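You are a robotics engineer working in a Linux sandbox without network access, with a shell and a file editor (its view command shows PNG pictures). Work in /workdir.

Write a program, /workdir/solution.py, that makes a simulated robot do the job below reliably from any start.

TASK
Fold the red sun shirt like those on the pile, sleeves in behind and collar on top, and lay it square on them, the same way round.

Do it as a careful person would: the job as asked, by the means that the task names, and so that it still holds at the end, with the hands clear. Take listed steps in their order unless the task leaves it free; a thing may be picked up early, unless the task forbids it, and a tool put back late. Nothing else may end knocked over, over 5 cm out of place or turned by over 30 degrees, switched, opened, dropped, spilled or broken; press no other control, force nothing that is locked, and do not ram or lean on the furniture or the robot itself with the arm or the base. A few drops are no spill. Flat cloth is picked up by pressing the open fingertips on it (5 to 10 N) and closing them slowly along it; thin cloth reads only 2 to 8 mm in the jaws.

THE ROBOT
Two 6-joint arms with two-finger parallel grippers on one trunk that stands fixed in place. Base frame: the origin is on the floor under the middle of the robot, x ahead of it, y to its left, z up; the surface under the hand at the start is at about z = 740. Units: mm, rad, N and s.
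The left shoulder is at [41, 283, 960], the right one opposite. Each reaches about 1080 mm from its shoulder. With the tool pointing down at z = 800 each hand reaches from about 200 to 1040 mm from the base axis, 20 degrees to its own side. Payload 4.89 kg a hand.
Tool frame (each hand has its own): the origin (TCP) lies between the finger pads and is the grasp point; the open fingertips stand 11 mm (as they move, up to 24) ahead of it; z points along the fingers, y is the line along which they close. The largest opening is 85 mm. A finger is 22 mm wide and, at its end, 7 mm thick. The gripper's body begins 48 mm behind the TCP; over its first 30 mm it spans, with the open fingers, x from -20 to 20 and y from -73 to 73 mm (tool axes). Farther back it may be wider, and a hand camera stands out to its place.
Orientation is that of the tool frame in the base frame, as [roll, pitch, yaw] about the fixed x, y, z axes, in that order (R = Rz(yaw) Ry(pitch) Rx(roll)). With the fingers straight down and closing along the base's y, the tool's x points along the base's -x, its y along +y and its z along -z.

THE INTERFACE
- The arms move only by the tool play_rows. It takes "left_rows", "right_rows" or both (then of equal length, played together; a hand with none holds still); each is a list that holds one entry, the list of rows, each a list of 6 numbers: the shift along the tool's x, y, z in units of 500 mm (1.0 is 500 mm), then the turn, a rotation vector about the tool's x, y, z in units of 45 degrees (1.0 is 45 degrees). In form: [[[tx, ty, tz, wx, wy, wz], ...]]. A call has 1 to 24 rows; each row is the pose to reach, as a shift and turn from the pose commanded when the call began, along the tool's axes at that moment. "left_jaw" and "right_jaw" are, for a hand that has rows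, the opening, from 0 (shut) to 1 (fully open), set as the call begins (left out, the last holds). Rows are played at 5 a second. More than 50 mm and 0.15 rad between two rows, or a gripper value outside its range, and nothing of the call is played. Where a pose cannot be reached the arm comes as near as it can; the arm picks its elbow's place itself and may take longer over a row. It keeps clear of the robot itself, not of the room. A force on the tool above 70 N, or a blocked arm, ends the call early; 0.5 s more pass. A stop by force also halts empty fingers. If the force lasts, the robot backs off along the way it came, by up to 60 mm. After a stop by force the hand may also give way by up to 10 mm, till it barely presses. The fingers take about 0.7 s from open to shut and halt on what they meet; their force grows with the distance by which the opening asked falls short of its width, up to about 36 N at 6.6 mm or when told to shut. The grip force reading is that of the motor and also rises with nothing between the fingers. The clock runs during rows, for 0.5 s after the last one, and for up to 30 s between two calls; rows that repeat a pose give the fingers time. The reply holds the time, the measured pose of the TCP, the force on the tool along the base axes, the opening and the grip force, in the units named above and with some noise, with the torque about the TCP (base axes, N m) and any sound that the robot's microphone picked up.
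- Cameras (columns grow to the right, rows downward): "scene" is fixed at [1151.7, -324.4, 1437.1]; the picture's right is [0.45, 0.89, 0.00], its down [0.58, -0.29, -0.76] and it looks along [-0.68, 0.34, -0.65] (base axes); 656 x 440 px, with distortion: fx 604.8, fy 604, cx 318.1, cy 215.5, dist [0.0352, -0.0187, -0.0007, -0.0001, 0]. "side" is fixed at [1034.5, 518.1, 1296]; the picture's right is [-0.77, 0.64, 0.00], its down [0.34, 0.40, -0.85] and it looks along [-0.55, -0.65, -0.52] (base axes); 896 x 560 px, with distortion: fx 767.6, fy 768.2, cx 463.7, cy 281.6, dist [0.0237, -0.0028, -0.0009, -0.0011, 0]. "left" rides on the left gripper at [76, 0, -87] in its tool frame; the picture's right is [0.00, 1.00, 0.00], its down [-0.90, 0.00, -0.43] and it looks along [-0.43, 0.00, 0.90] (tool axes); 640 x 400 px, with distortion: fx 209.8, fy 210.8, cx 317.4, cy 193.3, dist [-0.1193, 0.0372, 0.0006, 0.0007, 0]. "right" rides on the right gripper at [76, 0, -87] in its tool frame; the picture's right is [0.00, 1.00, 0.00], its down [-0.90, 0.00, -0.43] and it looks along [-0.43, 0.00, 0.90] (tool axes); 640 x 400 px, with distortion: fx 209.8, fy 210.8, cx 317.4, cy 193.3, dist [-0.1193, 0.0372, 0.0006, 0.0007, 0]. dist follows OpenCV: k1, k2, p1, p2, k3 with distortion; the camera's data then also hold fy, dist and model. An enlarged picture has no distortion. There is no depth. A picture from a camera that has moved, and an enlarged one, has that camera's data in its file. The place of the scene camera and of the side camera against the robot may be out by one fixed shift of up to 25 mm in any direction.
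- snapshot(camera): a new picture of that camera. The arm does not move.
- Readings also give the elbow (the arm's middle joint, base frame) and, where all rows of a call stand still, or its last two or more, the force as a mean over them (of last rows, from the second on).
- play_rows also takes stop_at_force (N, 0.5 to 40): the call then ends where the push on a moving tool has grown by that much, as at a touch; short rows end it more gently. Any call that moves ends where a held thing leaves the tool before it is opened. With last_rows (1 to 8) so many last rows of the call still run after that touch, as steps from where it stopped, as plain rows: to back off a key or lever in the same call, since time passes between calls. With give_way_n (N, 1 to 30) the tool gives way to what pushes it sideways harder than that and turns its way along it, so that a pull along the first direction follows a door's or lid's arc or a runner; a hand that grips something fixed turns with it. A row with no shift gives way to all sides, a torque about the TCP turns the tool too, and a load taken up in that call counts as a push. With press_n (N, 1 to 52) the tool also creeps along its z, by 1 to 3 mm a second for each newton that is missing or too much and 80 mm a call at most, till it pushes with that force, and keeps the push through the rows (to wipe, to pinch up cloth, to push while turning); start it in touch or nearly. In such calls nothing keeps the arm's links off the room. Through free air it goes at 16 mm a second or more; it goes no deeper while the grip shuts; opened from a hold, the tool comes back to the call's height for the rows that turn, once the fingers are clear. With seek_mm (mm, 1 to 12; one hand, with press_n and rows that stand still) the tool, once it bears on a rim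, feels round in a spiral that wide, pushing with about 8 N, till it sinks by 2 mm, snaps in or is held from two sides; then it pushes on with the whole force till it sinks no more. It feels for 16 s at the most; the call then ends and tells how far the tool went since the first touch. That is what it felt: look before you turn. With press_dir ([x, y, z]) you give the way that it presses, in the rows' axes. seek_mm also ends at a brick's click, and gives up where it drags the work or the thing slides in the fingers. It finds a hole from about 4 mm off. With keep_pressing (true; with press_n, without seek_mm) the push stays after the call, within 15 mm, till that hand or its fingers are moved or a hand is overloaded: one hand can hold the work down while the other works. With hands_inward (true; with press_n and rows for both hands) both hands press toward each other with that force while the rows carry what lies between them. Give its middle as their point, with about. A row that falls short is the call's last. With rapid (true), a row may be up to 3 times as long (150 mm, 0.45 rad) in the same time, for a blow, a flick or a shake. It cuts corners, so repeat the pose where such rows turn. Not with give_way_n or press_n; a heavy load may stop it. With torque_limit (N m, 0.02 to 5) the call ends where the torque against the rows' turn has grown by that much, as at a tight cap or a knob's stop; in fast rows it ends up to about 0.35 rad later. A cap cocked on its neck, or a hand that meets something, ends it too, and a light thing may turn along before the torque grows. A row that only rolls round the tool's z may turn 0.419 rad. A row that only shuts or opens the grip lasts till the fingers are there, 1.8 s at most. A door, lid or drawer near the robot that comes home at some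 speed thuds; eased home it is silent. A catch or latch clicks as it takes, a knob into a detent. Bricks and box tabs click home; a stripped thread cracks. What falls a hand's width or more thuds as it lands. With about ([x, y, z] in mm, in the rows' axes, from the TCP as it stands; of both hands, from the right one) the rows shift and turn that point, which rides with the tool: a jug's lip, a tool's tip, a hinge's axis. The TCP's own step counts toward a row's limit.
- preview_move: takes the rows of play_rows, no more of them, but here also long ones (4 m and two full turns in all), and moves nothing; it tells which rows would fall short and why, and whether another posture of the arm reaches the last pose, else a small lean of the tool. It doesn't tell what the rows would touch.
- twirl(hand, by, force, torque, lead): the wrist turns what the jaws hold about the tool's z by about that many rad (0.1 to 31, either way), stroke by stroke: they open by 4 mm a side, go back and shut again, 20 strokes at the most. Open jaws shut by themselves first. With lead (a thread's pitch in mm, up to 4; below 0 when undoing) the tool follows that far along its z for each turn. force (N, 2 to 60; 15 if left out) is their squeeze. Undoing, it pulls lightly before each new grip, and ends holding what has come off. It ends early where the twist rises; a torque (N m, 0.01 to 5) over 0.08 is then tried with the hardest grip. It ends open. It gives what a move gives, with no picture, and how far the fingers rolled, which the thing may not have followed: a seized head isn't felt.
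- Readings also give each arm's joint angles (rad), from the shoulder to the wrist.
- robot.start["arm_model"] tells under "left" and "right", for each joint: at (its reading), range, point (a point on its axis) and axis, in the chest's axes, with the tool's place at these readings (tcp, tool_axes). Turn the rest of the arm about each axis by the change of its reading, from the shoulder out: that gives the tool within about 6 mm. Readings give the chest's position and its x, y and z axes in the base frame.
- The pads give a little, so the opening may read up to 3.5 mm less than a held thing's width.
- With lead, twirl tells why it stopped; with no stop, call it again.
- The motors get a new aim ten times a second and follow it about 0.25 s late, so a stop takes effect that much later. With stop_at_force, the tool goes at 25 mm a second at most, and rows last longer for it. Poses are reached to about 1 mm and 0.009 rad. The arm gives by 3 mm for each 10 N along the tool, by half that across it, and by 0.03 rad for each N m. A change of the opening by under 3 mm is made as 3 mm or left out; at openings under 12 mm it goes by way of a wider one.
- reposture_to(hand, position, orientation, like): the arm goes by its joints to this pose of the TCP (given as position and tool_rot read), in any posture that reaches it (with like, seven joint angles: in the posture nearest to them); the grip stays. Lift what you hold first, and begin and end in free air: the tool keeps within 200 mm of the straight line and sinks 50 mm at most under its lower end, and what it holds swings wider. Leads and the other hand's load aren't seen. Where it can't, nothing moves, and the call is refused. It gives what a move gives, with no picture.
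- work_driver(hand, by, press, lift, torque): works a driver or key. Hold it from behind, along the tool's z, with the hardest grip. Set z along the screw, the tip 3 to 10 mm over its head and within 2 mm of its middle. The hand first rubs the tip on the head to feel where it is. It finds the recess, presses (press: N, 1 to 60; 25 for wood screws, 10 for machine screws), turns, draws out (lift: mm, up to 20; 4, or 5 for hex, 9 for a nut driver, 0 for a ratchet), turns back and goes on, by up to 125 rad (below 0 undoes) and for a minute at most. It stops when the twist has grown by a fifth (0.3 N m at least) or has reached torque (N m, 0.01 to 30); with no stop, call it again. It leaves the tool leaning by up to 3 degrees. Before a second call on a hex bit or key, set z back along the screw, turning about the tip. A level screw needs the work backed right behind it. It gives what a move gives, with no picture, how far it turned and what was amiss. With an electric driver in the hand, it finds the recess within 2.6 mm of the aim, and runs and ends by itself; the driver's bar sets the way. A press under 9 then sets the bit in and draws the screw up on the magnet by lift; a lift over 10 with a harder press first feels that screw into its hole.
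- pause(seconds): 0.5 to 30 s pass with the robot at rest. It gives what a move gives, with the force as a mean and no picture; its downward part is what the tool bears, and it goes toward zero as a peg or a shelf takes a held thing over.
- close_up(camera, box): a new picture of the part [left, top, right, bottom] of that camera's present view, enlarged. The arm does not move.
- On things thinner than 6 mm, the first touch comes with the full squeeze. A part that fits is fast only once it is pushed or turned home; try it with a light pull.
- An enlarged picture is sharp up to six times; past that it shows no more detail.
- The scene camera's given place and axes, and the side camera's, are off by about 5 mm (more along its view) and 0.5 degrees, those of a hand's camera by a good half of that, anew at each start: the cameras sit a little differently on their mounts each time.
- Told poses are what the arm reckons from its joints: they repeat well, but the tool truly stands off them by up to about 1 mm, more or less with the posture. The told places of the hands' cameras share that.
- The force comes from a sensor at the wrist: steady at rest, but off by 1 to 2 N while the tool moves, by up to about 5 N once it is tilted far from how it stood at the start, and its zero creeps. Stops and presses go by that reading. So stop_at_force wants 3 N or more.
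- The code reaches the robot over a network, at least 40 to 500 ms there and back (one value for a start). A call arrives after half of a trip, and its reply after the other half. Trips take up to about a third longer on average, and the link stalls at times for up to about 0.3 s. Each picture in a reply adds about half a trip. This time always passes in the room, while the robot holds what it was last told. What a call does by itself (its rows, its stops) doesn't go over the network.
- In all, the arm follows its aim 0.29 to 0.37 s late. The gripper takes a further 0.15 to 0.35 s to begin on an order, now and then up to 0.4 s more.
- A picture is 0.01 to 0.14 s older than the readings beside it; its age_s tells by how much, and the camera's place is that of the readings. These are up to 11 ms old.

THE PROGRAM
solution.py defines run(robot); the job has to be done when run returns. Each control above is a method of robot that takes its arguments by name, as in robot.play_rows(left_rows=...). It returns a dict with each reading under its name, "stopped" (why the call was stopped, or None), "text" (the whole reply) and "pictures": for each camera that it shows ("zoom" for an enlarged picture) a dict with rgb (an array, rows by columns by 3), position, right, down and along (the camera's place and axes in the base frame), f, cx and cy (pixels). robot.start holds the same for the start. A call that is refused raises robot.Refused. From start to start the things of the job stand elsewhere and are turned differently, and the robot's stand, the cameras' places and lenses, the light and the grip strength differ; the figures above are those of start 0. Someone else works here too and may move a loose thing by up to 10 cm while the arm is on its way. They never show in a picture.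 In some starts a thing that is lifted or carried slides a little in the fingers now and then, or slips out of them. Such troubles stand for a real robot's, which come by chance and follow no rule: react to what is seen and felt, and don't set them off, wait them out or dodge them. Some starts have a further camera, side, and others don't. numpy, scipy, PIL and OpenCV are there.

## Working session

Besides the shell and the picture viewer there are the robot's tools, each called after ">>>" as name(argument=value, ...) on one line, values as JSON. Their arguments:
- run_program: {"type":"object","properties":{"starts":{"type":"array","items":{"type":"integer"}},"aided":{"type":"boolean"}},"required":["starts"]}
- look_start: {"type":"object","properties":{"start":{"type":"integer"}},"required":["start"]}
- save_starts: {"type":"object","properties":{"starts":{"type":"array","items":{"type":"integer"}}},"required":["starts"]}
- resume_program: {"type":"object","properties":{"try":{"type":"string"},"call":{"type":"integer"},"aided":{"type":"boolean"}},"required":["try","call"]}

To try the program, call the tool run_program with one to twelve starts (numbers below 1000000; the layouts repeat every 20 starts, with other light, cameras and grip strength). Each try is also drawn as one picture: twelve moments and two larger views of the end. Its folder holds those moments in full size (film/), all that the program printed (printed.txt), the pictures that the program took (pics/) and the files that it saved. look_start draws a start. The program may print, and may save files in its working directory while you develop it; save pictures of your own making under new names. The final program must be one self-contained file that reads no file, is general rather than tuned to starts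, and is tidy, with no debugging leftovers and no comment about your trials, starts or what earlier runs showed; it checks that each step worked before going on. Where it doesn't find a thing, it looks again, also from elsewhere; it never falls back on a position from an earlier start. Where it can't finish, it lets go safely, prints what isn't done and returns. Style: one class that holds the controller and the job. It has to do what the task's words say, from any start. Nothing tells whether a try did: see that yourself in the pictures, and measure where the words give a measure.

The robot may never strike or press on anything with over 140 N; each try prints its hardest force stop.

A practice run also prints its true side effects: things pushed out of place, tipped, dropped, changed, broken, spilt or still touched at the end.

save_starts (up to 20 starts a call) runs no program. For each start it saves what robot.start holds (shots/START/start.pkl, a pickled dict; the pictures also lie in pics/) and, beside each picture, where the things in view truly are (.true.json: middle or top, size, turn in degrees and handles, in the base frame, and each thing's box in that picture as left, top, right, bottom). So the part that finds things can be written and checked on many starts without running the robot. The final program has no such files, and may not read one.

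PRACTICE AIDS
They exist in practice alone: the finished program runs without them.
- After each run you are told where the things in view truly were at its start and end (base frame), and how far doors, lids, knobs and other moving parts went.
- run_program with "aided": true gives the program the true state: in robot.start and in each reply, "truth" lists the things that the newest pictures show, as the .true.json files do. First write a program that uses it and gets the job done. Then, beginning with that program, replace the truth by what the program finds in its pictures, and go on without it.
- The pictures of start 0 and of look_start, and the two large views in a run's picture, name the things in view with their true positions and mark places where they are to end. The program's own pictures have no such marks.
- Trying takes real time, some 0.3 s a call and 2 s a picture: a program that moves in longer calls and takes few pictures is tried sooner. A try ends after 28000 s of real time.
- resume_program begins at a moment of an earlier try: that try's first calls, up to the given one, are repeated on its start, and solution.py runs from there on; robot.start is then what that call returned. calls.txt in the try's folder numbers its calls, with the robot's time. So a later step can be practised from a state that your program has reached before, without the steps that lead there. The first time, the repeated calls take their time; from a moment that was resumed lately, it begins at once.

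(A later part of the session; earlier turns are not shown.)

```bash
cd /workdir; cat src/b_vision.py
```

```text
# ----- pictures, redrawn as plans of the table -----

CELL = 1.5
GRID = np.stack(np.meshgrid(np.arange(560, 1300, CELL), np.arange(-660, 660, CELL), indexing='ij'), -1)
TURNS = 12


def project(picture, points):
    """The pixels at which a picture shows points of the base frame."""
    offset = np.asarray(points, float) - picture['position']
    depth = np.maximum(offset @ picture['along'], 1e-3)
    x, y = offset @ picture['right'] / depth, offset @ picture['down'] / depth
    k1, k2, p1, p2, k3 = picture.get('dist', np.zeros(5))
    r2 = x * x + y * y
    gain = 1 + r2 * (k1 + r2 * (k2 + r2 * k3))
    u = x * gain + 2 * p1 * x * y + p2 * (r2 + 2 * x * x)
    v = y * gain + 2 * p2 * x * y + p1 * (r2 + 2 * y * y)
    return np.stack([picture['f'] * u + picture['cx'], picture.get('fy', picture['f']) * v + picture['cy']], -1)


def plan_view(picture, height):
    """The picture redrawn on the grid, for things that lie so high over the table."""
    points = np.concatenate([GRID, np.full(GRID.shape[:2] + (1,), TABLE_Z + height)], -1)
    pixels = project(picture, points).astype(np.float32)
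    return cv2.remap(picture['rgb'], pixels[..., 0], pixels[..., 1], cv2.INTER_LINEAR).astype(np.float32)


def seen_at(picture, xy, height, plan_height):
    """Where points so high over the table appear in the picture's plan view for another height."""
    eye = np.asarray(picture['position'], float) - at((0, 0), 0)
    return eye[:2] + (xy - eye[:2]) * (eye[2] - plan_height) / (eye[2] - height)


def cells(points):
    return np.clip(np.rint((points - GRID[0, 0]) / CELL).astype(int), 0, np.array(GRID.shape[:2]) - 1)


def lookup(image, points):
    """The image's values at points of the table."""
    index = cells(points)
    return image[..., index[..., 0], index[..., 1]]


def morph(mask, how, radius):
    disc = cv2.getStructuringElement(cv2.MORPH_ELLIPSE, (2 * int(radius / CELL) + 1,) * 2)
    return cv2.morphologyEx(mask.astype(np.uint8), how, disc) > 0


def hull_mask(points):
    mask = np.zeros(GRID.shape[:2], np.uint8)
    return cv2.fillConvexPoly(mask, cv2.convexHull(cells(points)[:, ::-1].astype(np.int32)), 1) > 0


def blobs(mask, least):
    """The parts of a mask that cover at least so many square mm, largest first."""
    labels, _ = ndimage.label(mask)
    sizes = np.bincount(labels.ravel())[1:] * CELL ** 2
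    return [labels == k + 1 for k in np.argsort(-sizes) if sizes[k] >= least]


def colours(view):
    """Masks of the red cloth and of its yellow print."""
    r, g, b = view[..., 0], view[..., 1], view[..., 2]
    red = (r - g > 0.14 * r + 4) & (r - b > 0.16 * r + 4) & (g - b < 0.7 * (r - g))
    yellow = (g - b > 0.1 * g + 6) & (g - b >= 0.7 * (r - g)) & (r > 0.9 * g) & morph(red, cv2.MORPH_CLOSE, 40)
    return red, yellow


def cloth_mask(view):
    red, yellow = colours(view)
    return morph(ndimage.binary_fill_holes(morph(red | yellow, cv2.MORPH_CLOSE, 4)), cv2.MORPH_OPEN, 2)


def table_edges(view):
    """The x of the table's near edge and the y of its left edge, by the step in colour there; or None."""
    x, y = GRID[:, 0, 0], GRID[0, :, 1]
    bare = np.where((morph(view.sum(2) > 0, cv2.MORPH_ERODE, 6) & ~cloth_mask(view))[..., None], view, np.nan)
    edges = []
    for places, band in ((x[x < 760], bare[x < 760][:, np.abs(y - 250) < 150]),
                         (y[y > 400], bare[np.abs(x - 850) < 150][:, y > 400].swapaxes(0, 1))):
        steps = np.median(np.nan_to_num(distance(band[8:], band[:-8])), 1)
        if steps.max() < 40:
            return None
        edges.append(np.median(places[4:-4][steps > 0.8 * steps.max()]))
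    return edges


def find_suns(view):
    """The middles of the printed suns that show whole, or nearly so."""
    discs = blobs(morph(colours(view)[1], cv2.MORPH_OPEN, 6), 900)
    return [GRID[disc].mean(0) for disc in discs if disc.sum() * CELL ** 2 < 4500]


def lettering(view, face):
    """The points of the pale lettering within a mask of cloth."""
    blue = view[..., 2]
    return GRID[face & (blue > 1.5 * np.median(blue[face]) + 10)] if face.any() else GRID[face]


def find_print(view, near, within):
    """The frame of a shirt's print: the sun's middle, and the way to the collar by the lettering; or None."""
    suns = [sun for sun in find_suns(view) if distance(sun, near) < within]
    if not suns:
        return None
    sun = min(suns, key=lambda middle: distance(middle, near))
    letters = lettering(view, morph(cloth_mask(view), cv2.MORPH_ERODE, 3) & (np.abs(distance(GRID, sun) - 72) < 28))
    if len(letters) * CELL ** 2 < 250:
        return None
    across = np.linalg.svd(letters - letters.mean(0), full_matrices=False)[2][1]
    return Frame(sun, bearing(across * np.sign(across @ (sun - letters.mean(0)))))


def depth_map(mask):
    """How far each cell lies inside the mask's outline; below zero outside."""
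    inside, outside = (cv2.distanceTransform(part.astype(np.uint8), cv2.DIST_L2, 5) for part in (mask, ~mask))
    return CELL * np.where(mask, inside - 0.5, 0.5 - outside)


def seam_maps(view, depth):
    """For each of TURNS directions, how plainly (0 to 1) a thin dark line runs that way at each cell."""
    inner = (depth > 3).astype(np.float32)
    light = np.log(view[..., 0] + view[..., 1] + 10)
    filled = cv2.GaussianBlur(light * inner, (0, 0), 2) / (cv2.GaussianBlur(inner, (0, 0), 2) + 1e-4)
    light = np.where(inner > 0, light, filled)
    offsets = np.stack(np.mgrid[-10:11, -10:11], -1) * CELL
    maps = []
    for angle in np.arange(TURNS) * 180 / TURNS:
        along, across = offsets @ towards(angle) / 6.0, offsets @ towards(angle + 90) / 1.6
        bell = np.exp(-(along ** 2 + across ** 2) / 2)
        kernel = bell * (across ** 2 - (bell * across ** 2).sum() / bell.sum()) / bell.sum()
        maps.append(np.clip((cv2.filter2D(light, -1, kernel) - 0.012) / 0.012, 0, 1) * (depth > 6))
    return np.array(maps, np.float32)


def make_sight(view, mask):
    depth = depth_map(mask)
    sun = (colours(view)[1] & (depth > 3)).sum() * CELL ** 2 > 200
    letters = len(lettering(view, depth > 10)) * CELL ** 2 > 200
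    return Sight(view, mask, GRID[mask], depth, seam_maps(view, depth), sun, letters)


# ----- the shirt's pattern, and finding its parts -----

def line(*corners):
    """Points about 8 mm apart along a chain of corners."""
    pieces = [np.linspace(a, b, max(2, int(distance(a, b) / 8)), endpoint=False) for a, b in zip(corners, corners[1:])]
    return np.concatenate(pieces + [[corners[-1]]])


COLLAR_U, SUN_U, HEM_U = 13.0, -143.0, -425.0
MIRROR = np.array([1, -1])
COLLAR = line((8, -58), (11, -50), (2, -28), (0, 0), (2, 28), (11, 50), (8, 58))
SHOULDER = line((3, 64), (-26, 124))
SIDE = line((-195, 157), (-380, 157))
FLAT = ((COLLAR, 7), (SHOULDER, 8), (SHOULDER * MIRROR, 8), (SIDE, 14), (SIDE * MIRROR, 14))


class Pile(namedtuple('Pile', 'sun height seen_height half_width length')):
    """The pile: the frame of its top shirt's print, its height as felt and as seen, and its size."""

    @property
    def fold(self):
        return Frame(place(self.sun, (COLLAR_U - SUN_U - self.length, 0)), self.sun.angle)

    @property
    def corners(self):
        return place(self.fold, [(along, side * self.half_width) for along in (0, self.length) for side in (1, -1)])

    def shifted(self, shift):
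        return self._replace(sun=Frame(self.sun.origin + shift, self.sun.angle))


def corner(points, angle, depth=26.0):
    """A spot just inside the cloth where it reaches farthest in a direction."""
    tip = points[np.argmax(points @ towards(angle))]
    return points[distance(points, tip) < depth].mean(0)


def outline(mask):
    """The mask's outline as evenly spaced points, 3 mm apart."""
    contours = cv2.findContours(mask.astype(np.uint8), cv2.RETR_EXTERNAL, cv2.CHAIN_APPROX_NONE)[0]
    index = max(contours, key=len)[:, 0]
    ring = ndimage.gaussian_filter1d(GRID[index[:, 1], index[:, 0]], 1.5, axis=0, mode='wrap')
    run = np.cumsum(distance(ring, np.roll(ring, 1, 0)))
    return np.stack([np.interp(np.arange(run[0], run[-1], 3.0), run, ring[:, k]) for k in (0, 1)], -1)


def set_down(points, origins, firsts, seconds):
    """Points of a pattern, set down at each origin with that origin's two axes."""
    return origins[:, None] + points[:, :1] * firsts[:, None] + points[:, 1:] * seconds[:, None]


def on_edge(sight, points, slack):
    """The share of each line of points that lies on the cloth's outline."""
    return np.exp(-(lookup(sight.depth, points) / slack) ** 2).mean(-1)


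def on_seam(sight, points, slack):
    """The share of each line of points that has a seam running along it."""
    ahead = unit(np.gradient(points, axis=-2))
    turn = np.rint(np.arctan2(ahead[..., 1], ahead[..., 0]) / np.pi * TURNS).astype(int) % TURNS
    index = cells(points + np.arange(-slack, slack + 0.1, CELL)[:, None, None, None] * ahead[..., ::-1] * MIRROR)
    return sight.seams[turn, index[..., 0], index[..., 1]].max(0).mean(-1)


def find_sleeves(sight):
    """The likeliest sleeves that lie out over the table, best first.

    A sleeve is a square corner of the outline with a stitched cuff on one side and the armhole behind it.
    Each is given by the upper end of its cuff, and with the place where the other would lie on a flat shirt."""
    ring = outline(sight.mask)
    tips = np.concatenate([ring, ring])
    cuffs, tops = (np.concatenate([unit(np.roll(ring, way * steps, 0) - ring) for way in (1, -1)])
                   for steps in (22, -38))

    def edge(slack, *corners):
        return on_edge(sight, set_down(line(*corners), tips, cuffs, tops), slack)

    def seam(slack, *corners):
        return on_seam(sight, set_down(line(*corners), tips, cuffs, tops), slack)

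    opening = np.degrees(np.arccos(np.clip((cuffs * tops).sum(1), -1, 1)))
    armhole = np.maximum(seam(12, (8, 131), (43, 121), (70, 99), (88, 72)),
                         0.8 * seam(12, (6, 126), (40, 98), (68, 68), (84, 42)))
    score = (np.exp(-((opening - 86) / 28) ** 4) * (lookup(sight.depth, tips + 40 * (cuffs + tops)) > 0)
             * edge(6, (0, 0), (90, 0)) * edge(9, (0, 0), (0, 133)) * seam(4.5, (10, 12), (75, 12))
             * (0.4 + 0.6 * edge(14, (96, 8), (100, 36))) * (0.2 + 0.8 * armhole)
             * (1 - 0.7 * seam(15, (12, 45), (55, 38))) * (1 - 0.7 * seam(6, (115, 12), (150, 12))))
    found = []
    for _ in range(2):
        best = np.argmax(score)
        tip, cuff, top = tips[best], cuffs[best], tops[best]
        found.append(Sleeve(score[best], tip + 15 * cuff + 14 * top, tip + 290 * cuff + 385 * top))
        score = np.where(distance(tips, tips[best]) < 130, 0, score)
    return found


def find_hem(sight, facing):
    """How well a whole, straight hem faces about that way, and the way that it faces."""
    best = 0.0, facing
    for angle in facing + np.arange(-40, 41, 10):
        left, right = (sight.points[np.argmax(sight.points @ towards(angle + off))] for off in (45, -45))
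        width = distance(left, right)
        if 255 < width < 345:
            frame = Frame(right, bearing(left - right))
            body = place(frame, line((25, 30), (25, 130), (width - 25, 130), (width - 25, 30)))
            score = (on_edge(sight, place(frame, line((0, 0), (width, 0))), 22)
                     * on_seam(sight, place(frame, line((25, 10), (width - 25, 10)))[None], 15)[0]
                     * (lookup(sight.depth, body) > 0).mean() ** 3)
            best = max(best, (score, frame.angle - 90))
    return best


def fit_outlines(sight, frame, outlines, reach, swing):
    """The frame nearby in which the outlines (points, slack) lie best on the cloth's, and how well each does."""
    for shrink in (1.0, 0.2):
        steps = np.linspace(-shrink, shrink, 15)
        shifts = np.stack(np.meshgrid(steps * reach, steps * reach, steps * swing), -1).reshape(-1, 3)
        origins, angles = frame.origin + shifts[:, :2], frame.angle + shifts[:, 2]
        fits = np.array([on_edge(sight, set_down(points, origins, towards(angles), towards(angles + 90)), slack)
                         for points, slack in outlines])
        best = np.argmax(fits.sum(0))
        frame = Frame(origins[best], angles[best])
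    return frame, fits[:, best]


def profile(points, frame, side, levels):
    """How far the points reach out to a side (1 or -1) of a frame, at each of some levels of u."""
    u, v = local(frame, points).T
    return np.array([(side * v)[np.abs(u - level) < 2].max(initial=0) for level in levels])


def fit_flat(sight):
    """The frame of a shirt that lies flat with its collar to the robot's left, and how well (0 to 1) it lies."""
    top = sight.points[sight.points[:, 1] > sight.points[:, 1].max() - 50]
    frame, fits = fit_outlines(sight, Frame(np.array([top[:, 0].mean(), top[:, 1].max() - 20]), 90), FLAT, 45, 21)
    u, v = local(frame, sight.points).T
    hem = u[np.abs(v) < 100].min(initial=0)
    creases = lookup(sight.seams, place(frame, np.stack(np.mgrid[-220:-45:3, -75:76:3], -1))).max(0).mean()
    sleeves = min(profile(sight.points, frame, side, range(-160, -50, 10)).max() for side in (1, -1))
    return frame, min(fits.min(), 1.4 - abs(hem - HEM_U) / 60, 1 - 5 * creases, (sleeves - 150) / 30)
```

```bash
cd /workdir; sed -n 1,430p src/c_job.py
```

```text
# ----- the job -----

HOME = {'left': (at((800, 200), 430), attitude(0, (8, 0))), 'right': (at((760, -330), 250), attitude(0))}
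ASIDE = {'left': (at((700, 420), 360), attitude(0)), 'right': HOME['right']}
LOOKOUTS = (HOME['left'], (at((760, 40), 430), attitude(0, (8, 0))), (at((760, 400), 430), attitude(0)))
ROUNDS = 36             # how often the shirt may be looked at and laid anew
REACH = 1035.0          # how far from its base an arm can pinch
HANGING = 455.0         # the height at which the shirt hangs clear of the table
FIRM_PINCH = 1.2        # the opening that a good pinch of cloth reads at least
OPEN_TIPS = 12.0        # how much shorter the fingers are when wide open
ROUNDED_EDGE = 5.0      # how much of a folded shirt's edge is hidden from above
FOLD_SHIFT = 15.0       # how far a pinch of the packet's fold moves that fold toward the hem
FOLD_GRIP = 68.0        # how far from its middle each hand holds the packet's fold
HEM_FACES = {'pair': 0, 'hem': -90}         # the way that the hem faces after each kind of lay
SHORT = 20.0            # how far short of its place a side is first set down
PROBE = True
# The fingers' way in laying the packet on the pile: ahead of the pile's fold, over its top, and their lean.
DRAPE = ((150, 262, 60), (211, 248, 65), (201, 205, 65), (121, 120, 60), (41, 38, 55), (7, 14, 55))


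class Job:
    """The controller of the two arms, and the job that they do."""

    def __init__(self, robot):
        self.robot = robot
        self.reply = robot.start
        chest = np.array(robot.start['chest position'], float)
        self.arms = {hand: arm_geometry(robot.start['arm_model'][hand], chest) for hand in HANDS}
        self.pose = {hand: self.measured(hand) for hand in HANDS}
        self.chance = np.random.default_rng(0)
        self.near_edge = self.left_edge = self.pile = self.sight = None
        self.laid = None        # how the shirt was last laid down
        self.held = []          # where the fingers then let go of it
        self.angles = [-50, 30, -20, 60, 0, -90, 90]    # the ways in which to try for a corner, in turn
        self.rounds = self.hem_lays = 0
        self.home = None        # the pile as it stood before the hands first came to it
        self.covered = False    # whether the shirt may lie on the pile

    # ----- planning and making moves -----

    def ask(self, control, **arguments):
        try:
            self.reply = {**self.reply, 'stopped': None, **getattr(self.robot, control)(**arguments)}
        except self.robot.Refused as refusal:
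            raise Trouble('the robot refused a call (%s)' % refusal)
        return self.reply

    def measured(self, hand):
        """A hand's pose as read: the point between its fingertips, and its axes."""
        axes = Rotation.from_euler('xyz', self.reply[hand + '_tool_rot']).as_matrix()
        return np.array(self.reply[hand + '_position'], float) + FINGERTIP * axes[:, 2], axes

    def spot(self, hand):
        return self.pose[hand][0][:2]

    def height(self, hand):
        return self.pose[hand][0][2] - TABLE_Z

    def yaw(self, hand):
        return yaw_and_lean(self.pose[hand][1])[0]

    def heading(self, hand, point):
        return bearing(point[:2] - self.arms[hand]['base'][:2])

    def settle(self, options):
        """Picks one of each hand's poses, given as (tips, tool axes, costs), so that both arms reach and keep apart."""
        strain, balls, alone = {}, {}, {}
        for hand, (tip, axes, costs) in options.items():
            strain[hand], balls[hand] = posture(self.arms[hand], tip, axes)
            alone[hand] = np.argmin(strain[hand] + costs)
        found = []
        for order in (HANDS, HANDS[::-1]):
            pick = dict(alone)
            for hand, other in (order, order[::-1]) * 2:
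                crowd = crowding(balls[hand], balls[other][pick[other]])
                pick[hand] = np.argmin(strain[hand] + options[hand][2] + crowd)
                if crowd[pick[hand]] == 0 and pick == alone:
                    break
            worst = crowd[pick[hand]] + sum(strain[h][pick[h]] for h in HANDS)
            found.append((worst + sum(options[h][2][pick[h]] for h in HANDS), worst, pick))
            if pick == alone:
                break
        _, worst, pick = min(found, key=lambda choice: choice[0])
        return {h: (options[h][0][pick[h]], options[h][1][pick[h]]) for h in HANDS}, worst

    @staticmethod
    def fixed(pose):
        return pose[0][None], pose[1][None], np.zeros(1)

    def leaning(self, hand, tip, yaw, wanted):
        """The ways a hand may lean at a point of a path, the cheaper the nearer to the lean wanted."""
        heading = self.heading(hand, tip)
        leans = np.concatenate([[wanted], LEANS @ towards([heading, heading + 90])])
        return np.tile(tip, (len(leans), 1)), attitude(yaw, leans), 0.3 * distance(leans, wanted) ** 2

    def route(self, stops, start=None):
        """Poses along straight lines through the stops, and the worst strain on the way.

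        A stop gives for a hand (tip, yaw), which leaves its lean free, or (tip, tool axes)."""
        poses, worst = [dict(start or self.pose)], 0.0
        for stop in stops:
            begin = poses[-1]
            yaws = {hand: yaw_and_lean(begin[hand][1])[0] for hand in stop}
            swings = {hand: wrap((yaw_and_lean(turn)[0] if np.ndim(turn) else turn) - yaws[hand])
                      for hand, (_, turn) in stop.items()}
            pieces = int(np.ceil(max(max(distance(stop[h][0], begin[h][0]) / 90, abs(swings[h]) / 30, 1)
                                     for h in stop)))
            for k in range(1, pieces + 1):
                options = {hand: self.fixed(poses[-1][hand]) for hand in HANDS}
                for hand, (tip, turn) in stop.items():
                    here = begin[hand][0] + (tip - begin[hand][0]) * k / pieces
                    lean = yaw_and_lean(poses[-1][hand][1])[1]
                    if np.ndim(turn) and k == pieces:
                        options[hand] = self.fixed((tip, turn))
                        continue
                    lean = lean + (yaw_and_lean(turn)[1] - lean) / (pieces - k + 1) if np.ndim(turn) else lean / 2
                    options[hand] = self.leaning(hand, here, yaws[hand] + swings[hand] * k / pieces, lean)
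                pose, strain = self.settle(options)
                poses.append(pose)
                worst = max(worst, strain)
        return poses, worst

    def play(self, rows, jaws=None, **how):
        """Plays rows of poses for the hands that they name; tells whether the hands got there."""
        for hand in rows[0]:
            tip, axes = self.pose[hand]
            tcp = tip - FINGERTIP * axes[:, 2]
            how[hand + '_rows'] = [[[*(axes.T @ (to - FINGERTIP * turn[:, 2] - tcp) / 500).tolist(),
                                     *(Rotation.from_matrix(axes.T @ turn).as_rotvec() / (np.pi / 4)).tolist()]
                                    for to, turn in (row[hand] for row in rows)]]
            if jaws and hand in jaws:
                how[hand + '_jaw'] = jaws[hand] / FULL_OPENING
        arrived = not self.ask('play_rows', **how)['stopped']
        for hand, (tip, axes) in rows[-1].items():
            real_tip, real_axes = self.measured(hand)
            turned = Rotation.from_matrix(axes.T @ real_axes).magnitude() > 0.02
            self.pose[hand] = real_tip if distance(real_tip, tip) > 1.5 else tip, real_axes if turned else axes
            arrived = arrived and distance(real_tip, tip) < 15
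        return arrived

    def rows_through(self, poses, hands, step):
        """Rows that take the hands from where they are through the poses, in steps that the robot allows."""
        rows, last = [], self.pose
        for pose in poses:
            shifts = {h: pose[h][0] - last[h][0] for h in hands}
            turns = {h: Rotation.from_matrix(last[h][1].T @ pose[h][1]).as_rotvec() for h in hands}
            count = max(int(np.ceil(max(np.linalg.norm(shifts[h]) / step, np.linalg.norm(turns[h]) / 0.14, 1) - 1e-6))
                        for h in hands)
            rows += [{h: (last[h][0] + shifts[h] * share,
                          last[h][1] @ Rotation.from_rotvec(turns[h] * share).as_matrix()) for h in hands}
                     for share in np.arange(1, count + 1) / count]
            last = pose
        return rows

    def follow(self, poses, hands, step, jaws):
        while poses:
            rows = self.rows_through(poses, hands, step)
            if not self.play(rows[:24], jaws):
                raise Trouble('a move ended early (%s)' % (self.reply['stopped'] or 'it fell short'))
            poses, jaws = rows[24:], None

    def travel(self, *ways, step=45.0, jaws=None, anyhow=False):
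        """Goes the first of the ways, each a list of stops, that is within reach; if anyhow, else the easiest."""
        routes = []
        for stops in ways:
            routes.append(self.route(stops))
            if routes[-1][1] < FORBIDDEN:
                break
        poses, strain = min(routes, key=lambda route: route[1])
        if strain >= FORBIDDEN and not anyhow:
            raise Trouble('a path is out of reach')
        self.follow(poses[1:], [hand for hand in HANDS if any(hand in stop for stop in ways[0])], step, jaws)

    def move_empty(self, goal, jaws=None):
        """Takes empty hands through free air, together or one after the other."""
        ways = [goal], *([{hand: goal[hand]}, goal] for hand in goal)
        try:
            self.travel(*ways, jaws=jaws, anyhow=True)
        except Trouble:
            if 'left the tool' not in (self.reply['stopped'] or ''):
                raise
            self.travel(*ways, jaws=jaws, anyhow=True)

    def stay(self, hands, jaws, **how):
        self.play([{hand: self.pose[hand] for hand in hands}] * 2, jaws, **how)

    # ----- holding cloth -----

    def holds(self, hand):
        return 0.5 < self.reply[hand + '_width'] < 18

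    def usable(self, hand):
        """The points of the shirt at which a hand may pinch it."""
        points = self.sight.points
        gap = -lookup(depth_map(hull_mask(self.pile.corners)), points)
        return points[(distance(points, self.arms[hand]['base'][:2]) < REACH) & (gap > 40)
                      & (points[:, 0] > self.near_edge + 6) & (points[:, 1] < self.left_edge - 6)]

    def nearest_usable(self, hand, spot, within=45.0):
        points = self.usable(hand)
        if not len(points) or distance(points, spot).min() > within:
            return None
        nearest = points[np.argmin(distance(points, spot))]
        return points[distance(points, nearest) < 12].mean(0)

    def grips(self, spots, closing, leeway, turn=0.0, shifts=None):
        """Poses for pinching at {hand: spot}, closing in about that direction.

        They suit hands that are then to turn by so much, or to shift by {hand: shift} without turning."""
        options = {hand: self.fixed(ASIDE[hand]) for hand in HANDS}
        for hand, spot in spots.items():
            heading = self.heading(hand, spot)
            ways = [(heading + wrap(closing + 90 + off - heading, 180) + flip, off, tilt)
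                    for off in np.linspace(-leeway, leeway, 2 * int(leeway // 10) + 1)
                    for flip in (0, 180) for tilt in range(-20, 50, 5)]
            axes = np.array([attitude(yaw, tilt * towards(yaw)) for yaw, _, tilt in ways])
            costs = np.array([0.5 * tilt ** 2 + 0.3 * off ** 2 + 0.1 * wrap(yaw + turn - heading) ** 2
                              for yaw, off, tilt in ways])
            # Leaning fingers touch with their rear corners, which are set on the spot.
            tips = np.array([at(spot + np.clip(tilt / 2, -8, 8) * towards(yaw), 4) for yaw, _, tilt in ways])
            for shift in [(0, 0)] + ([shifts[hand]] if shifts else []):
                costs = costs + posture(self.arms[hand], tips + [*shift, 66], axes)[0]
            options[hand] = tips, axes, costs
        return self.settle(options)

    def pinch(self, grips, hands, opening=26.0, top=12.0, floor=0.0):
        """Pinches up cloth that lies between the heights floor and top; a thin pinch is tried again farther in."""
        self.move_empty({h: (at(grips[h][0], top + 70), grips[h][1]) if h in hands else grips[h] for h in HANDS},
                        jaws={hand: opening for hand in hands})
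        self.travel([{h: (at(grips[h][0], top + 14), grips[h][1]) for h in hands}], anyhow=True)
        for hand in hands:
            spot, axes = grips[hand][0][:2], grips[hand][1]
            around = self.sight.points[distance(self.sight.points, spot) < 50]
            inward = unit(around.mean(0) - spot) if len(around) else np.zeros(2)
            for attempt in range(3):
                if attempt:
                    spot = spot + 8 * inward
                    self.stay([hand], {hand: opening})
                    self.travel([{hand: (at(spot, top + 14), axes)}], anyhow=True)
                heights = np.linspace(top + 14, floor - 4, 4 + int((top - floor) // 50))[1:]
                self.play([{hand: (at(spot, height), axes)} for height in heights], stop_at_force=4)
                self.stay([hand], {hand: 0}, press_n=6, press_dir=(-axes[2]).tolist())
                if self.reply[hand + '_width'] > FIRM_PINCH:
                    break
            if not self.holds(hand):
                raise Trouble('the fingers caught no cloth')

    def carry(self, hands, *ways, step=45.0):
        self.travel(*ways, step=step)
        if not all(self.holds(hand) for hand in hands):
            raise Trouble('the cloth slipped from the fingers')

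    def release(self, hands, opening=36.0):
        self.held = [self.spot(hand) for hand in hands]
        self.stay(hands, {hand: opening for hand in hands})
        height = max(self.height(hand) for hand in hands) + 70
        self.travel([{hand: (at(self.spot(hand), height), self.yaw(hand)) for hand in hands}], anyhow=True)

    def slide(self, paths, yaw, top, force):
        """Presses open fingertips on cloth that lies so high, and draws it along each hand's (from, to)."""
        axes, top = attitude(yaw), top - OPEN_TIPS
        self.move_empty({hand: (at(path[0], top + 45), axes) for hand, path in paths.items()},
                        jaws={hand: FULL_OPENING for hand in paths})
        for hand, path in paths.items():
            self.play([{hand: (at(path[0], top + height), axes)} for height in (25, 12, 0, -12)], stop_at_force=4)
        self.stay(paths, None, press_n=force)
        self.play([{hand: (at(start + share * (end - start), self.height(hand)), axes)
                    for hand, (start, end) in paths.items()} for share in np.linspace(0, 1, 10)[1:]], press_n=force)
        self.move_empty({hand: (at(self.spot(hand), top + 70), axes) for hand in paths})

    def let_go(self):
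        """Lays down whatever the hands hold, and lifts them clear."""
        self.pose = {hand: self.measured(hand) for hand in HANDS}
        aloft = [hand for hand in HANDS if self.holds(hand) and self.height(hand) > 130]
        if len(aloft) == 2:
            shift = np.array([850, self.pile_left() + 300]) - (self.spot('left') + self.spot('right')) / 2
            self.travel([{h: (at(self.spot(h) + shift, height), self.yaw(h)) for h in HANDS}
                         for height in (self.height('left'), 30)], anyhow=True)
            self.release(HANDS)
        elif aloft:
            self.move_empty({hand: ASIDE[hand] for hand in HANDS if hand not in aloft})
            self.lay_strip(aloft[0])
        elif low := [hand for hand in HANDS if self.height(hand) <= 130]:
            self.release(low)

    # ----- looking -----

    def snapshot(self, camera):
        return self.ask('snapshot', camera=camera)['pictures'][camera]

    def pile_left(self):
        return self.pile.corners[:, 1].max()

    def view_stack(self, near):
        """Looks down on the sun near a point: the print's frame, its height and the cloth around it; or None."""
        pictures, suns = [], []
        for side in (-55, 55):
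            self.move_empty({'right': (at(near + [45, side], 270), 0)}, jaws={'right': FULL_OPENING})
            pictures.append(self.snapshot('right'))
            seen = [sun for sun in find_suns(plan_view(pictures[-1], 50)) if distance(sun, near) < 110]
            if not seen:
                return None
            suns.append(min(seen, key=lambda sun: distance(sun, near)))
        height = min(np.arange(-10, 150, 0.5),
                     key=lambda h: distance(*(seen_at(p, sun, 50, h) for p, sun in zip(pictures, suns))))
        views = [plan_view(picture, height) for picture in pictures]
        frame = find_print((views[0] + views[1]) / 2, near, 130)
        parts = blobs(cloth_mask(views[0]) & cloth_mask(views[1]), 10000)
        parts = [part for part in parts if frame and lookup(part, frame.origin)]
        return Stack(frame, height, parts[0]) if parts else None

    def overhang(self):
        """How far cloth sticks out past the pile's sides and past its ends, seen from straight over each side."""
        sides, ends = [], []
        for side in (1, -1):
            over = place(self.pile.fold, (95, side * (self.pile.half_width + 8)))
            self.move_empty({'right': (at(over, 270), self.pile.fold.angle)})
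            parts = blobs(cloth_mask(plan_view(self.snapshot('right'), self.pile.seen_height + 12)), 10000)
            parts = [part for part in parts if lookup(part, self.pile.corners.mean(0))]
            if not parts:
                raise Trouble('the pile was lost from sight')
            u, v = local(self.pile.fold, GRID[parts[0]]).T
            sides.append((side * v).max() - self.pile.half_width)
            ends += [-u[side * v > 0].min(), u[side * v > 0].max() - self.pile.length + ROUNDED_EDGE]
        print('overhang', np.round(sides), np.round(ends))
        return max(sides), max(ends)

    def feel_height(self, spot, guess):
        """The height of the cloth at a spot, by a light touch of the shut right hand."""
        self.move_empty({'right': (at(spot, guess + 32), 0)}, jaws={'right': 12})
        axes = self.pose['right'][1]
        self.play([{'right': (at(spot, height), axes)} for height in np.linspace(guess + 32, 0, 9)[1:]], stop_at_force=3)
        height = self.height('right')
        self.move_empty({'right': (at(spot, height + 60), 0)})
        return height

    def measure_pile(self, near):
        """The pile whose sun lies near a point, or None if no neatly folded shirt is there."""
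        top = self.view_stack(near)
        if top is None:
            return None
        u, v = local(top.sun, GRID[top.mask]).T
        fold = u[np.abs(v) < 40].min()
        half_width = np.ptp(v[(np.abs(u) < 30) & (np.abs(v) < 125)]) / 2 + ROUNDED_EDGE
        pile = Pile(top.sun, top.height, top.height, half_width, COLLAR_U - SUN_U - fold)
        if (top.height < 5 or not 70 < half_width < 120 or not -125 < fold < -45
                or top.mask[hull_mask(pile.corners)].mean() < 0.7):
            return None
        return pile._replace(height=self.feel_height(top.sun.origin, top.height))

    def find_pile_again(self, near):
        """Finds the pile near a point; tells whether its own top shows there."""
        top = self.view_stack(near)
        if top is None or abs(top.height - self.pile.seen_height) > 6:
            return False
        self.pile = self.pile._replace(sun=top.sun)
        return True

    def survey(self):
        """Finds the table's edges and the pile."""
        for lookout in LOOKOUTS:
            self.move_empty({'left': lookout, 'right': HOME['right']})
            picture = self.snapshot('left')
            self.near_edge, self.left_edge = table_edges(plan_view(picture, 0)) or (self.near_edge, self.left_edge)
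            if self.pile is None:
                for sun in find_suns(plan_view(self.snapshot('right'), 40)) + find_suns(plan_view(picture, 40)):
                    if distance(sun, self.arms['right']['base'][:2]) < 950:
                        self.pile = self.pile or self.measure_pile(sun)
            if self.pile and self.near_edge:
                return
        raise Trouble('the pile or the table was not found')

    def track_pile(self, picture):
        """Finds the pile again if the picture shows that it was moved."""
        gaps = {distance(sun, self.pile.sun.origin): sun for sun in find_suns(plan_view(picture, self.pile.height))}
        if 30 < min(gaps, default=0) < 140:
            self.find_pile_again(gaps[min(gaps)])
            self.move_empty({'right': HOME['right']})

    def look(self, height=6.0):
        """Looks down on the shirt, whose outline lies about so high over the table."""
        for lookout in LOOKOUTS:
            self.move_empty({'left': lookout, 'right': HOME['right']}, jaws={hand: FULL_OPENING for hand in HANDS})
            picture = self.snapshot('left')
            self.track_pile(picture)
            outlines = [seen_at(picture, self.pile.corners, level, height) for level in (0, self.pile.height)]
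            free = ~morph(hull_mask(np.concatenate(outlines)), cv2.MORPH_DILATE, 24)
            view = plan_view(picture, height)
            parts = blobs(cloth_mask(view) & free, 9000)
            if not parts:
                continue
            pixels = project(picture, [at(point, height) for point in outline(parts[0])])
            size = picture['rgb'].shape[1::-1]
            box = [*np.clip(pixels.min(0) - 16, 0, size), *np.clip(pixels.max(0) + 16, 0, size)]
            zoom = plan_view(self.ask('close_up', camera='left', box=[int(b) for b in box])['pictures']['zoom'], height)
            sharp = morph(zoom.sum(2) > 0, cv2.MORPH_ERODE, 3)
            view[sharp] = zoom[sharp]
            self.sight = make_sight(view, (blobs(cloth_mask(view) & free, 9000) or parts)[0])
            return
        self.covered = True
        raise Trouble('the shirt is not in sight')

    # ----- spreading the shirt out -----

    def lay_strip(self, hand):
        """Lifts the shirt that one hand holds and draws it out over the table."""
        y = max(-50, self.pile_left() + 90)
        if hand == 'left':
            path = [((830, (self.spot(hand)[1] + 100) / 2), 400), ((830, y + 20), 560), ((830, y), 520),
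                    ((830, y + 380), 110), ((830, min(y + 520, self.left_edge - 80)), 18)]
        else:
            path = [((820, self.spot(hand)[1]), 480), ((820, y + 20), 480), ((800, y + 230), 30)]
        path.insert(0, (self.spot(hand), max(60, self.height(hand) + 20)))
        self.carry([hand], *([{hand: (at(xy, height), yaw if k else self.yaw(hand))} for k, (xy, height) in enumerate(path)]
                             for yaw in (self.yaw(hand), 0)))
        self.release([hand])
        self.laid = 'strip'

    def lay_by_one(self, target):
        """Picks the shirt up near a point and lays it out as a strip; tells whether a hand could reach."""
        for hand in HANDS:
            spot = self.nearest_usable(hand, target)
            if spot is not None:
                grips, strain = self.grips({hand: spot}, 90, 90)
                if strain < FORBIDDEN:
                    self.pinch(grips, [hand], top=30)
                    self.lay_strip(hand)
                    return True
        return False
```

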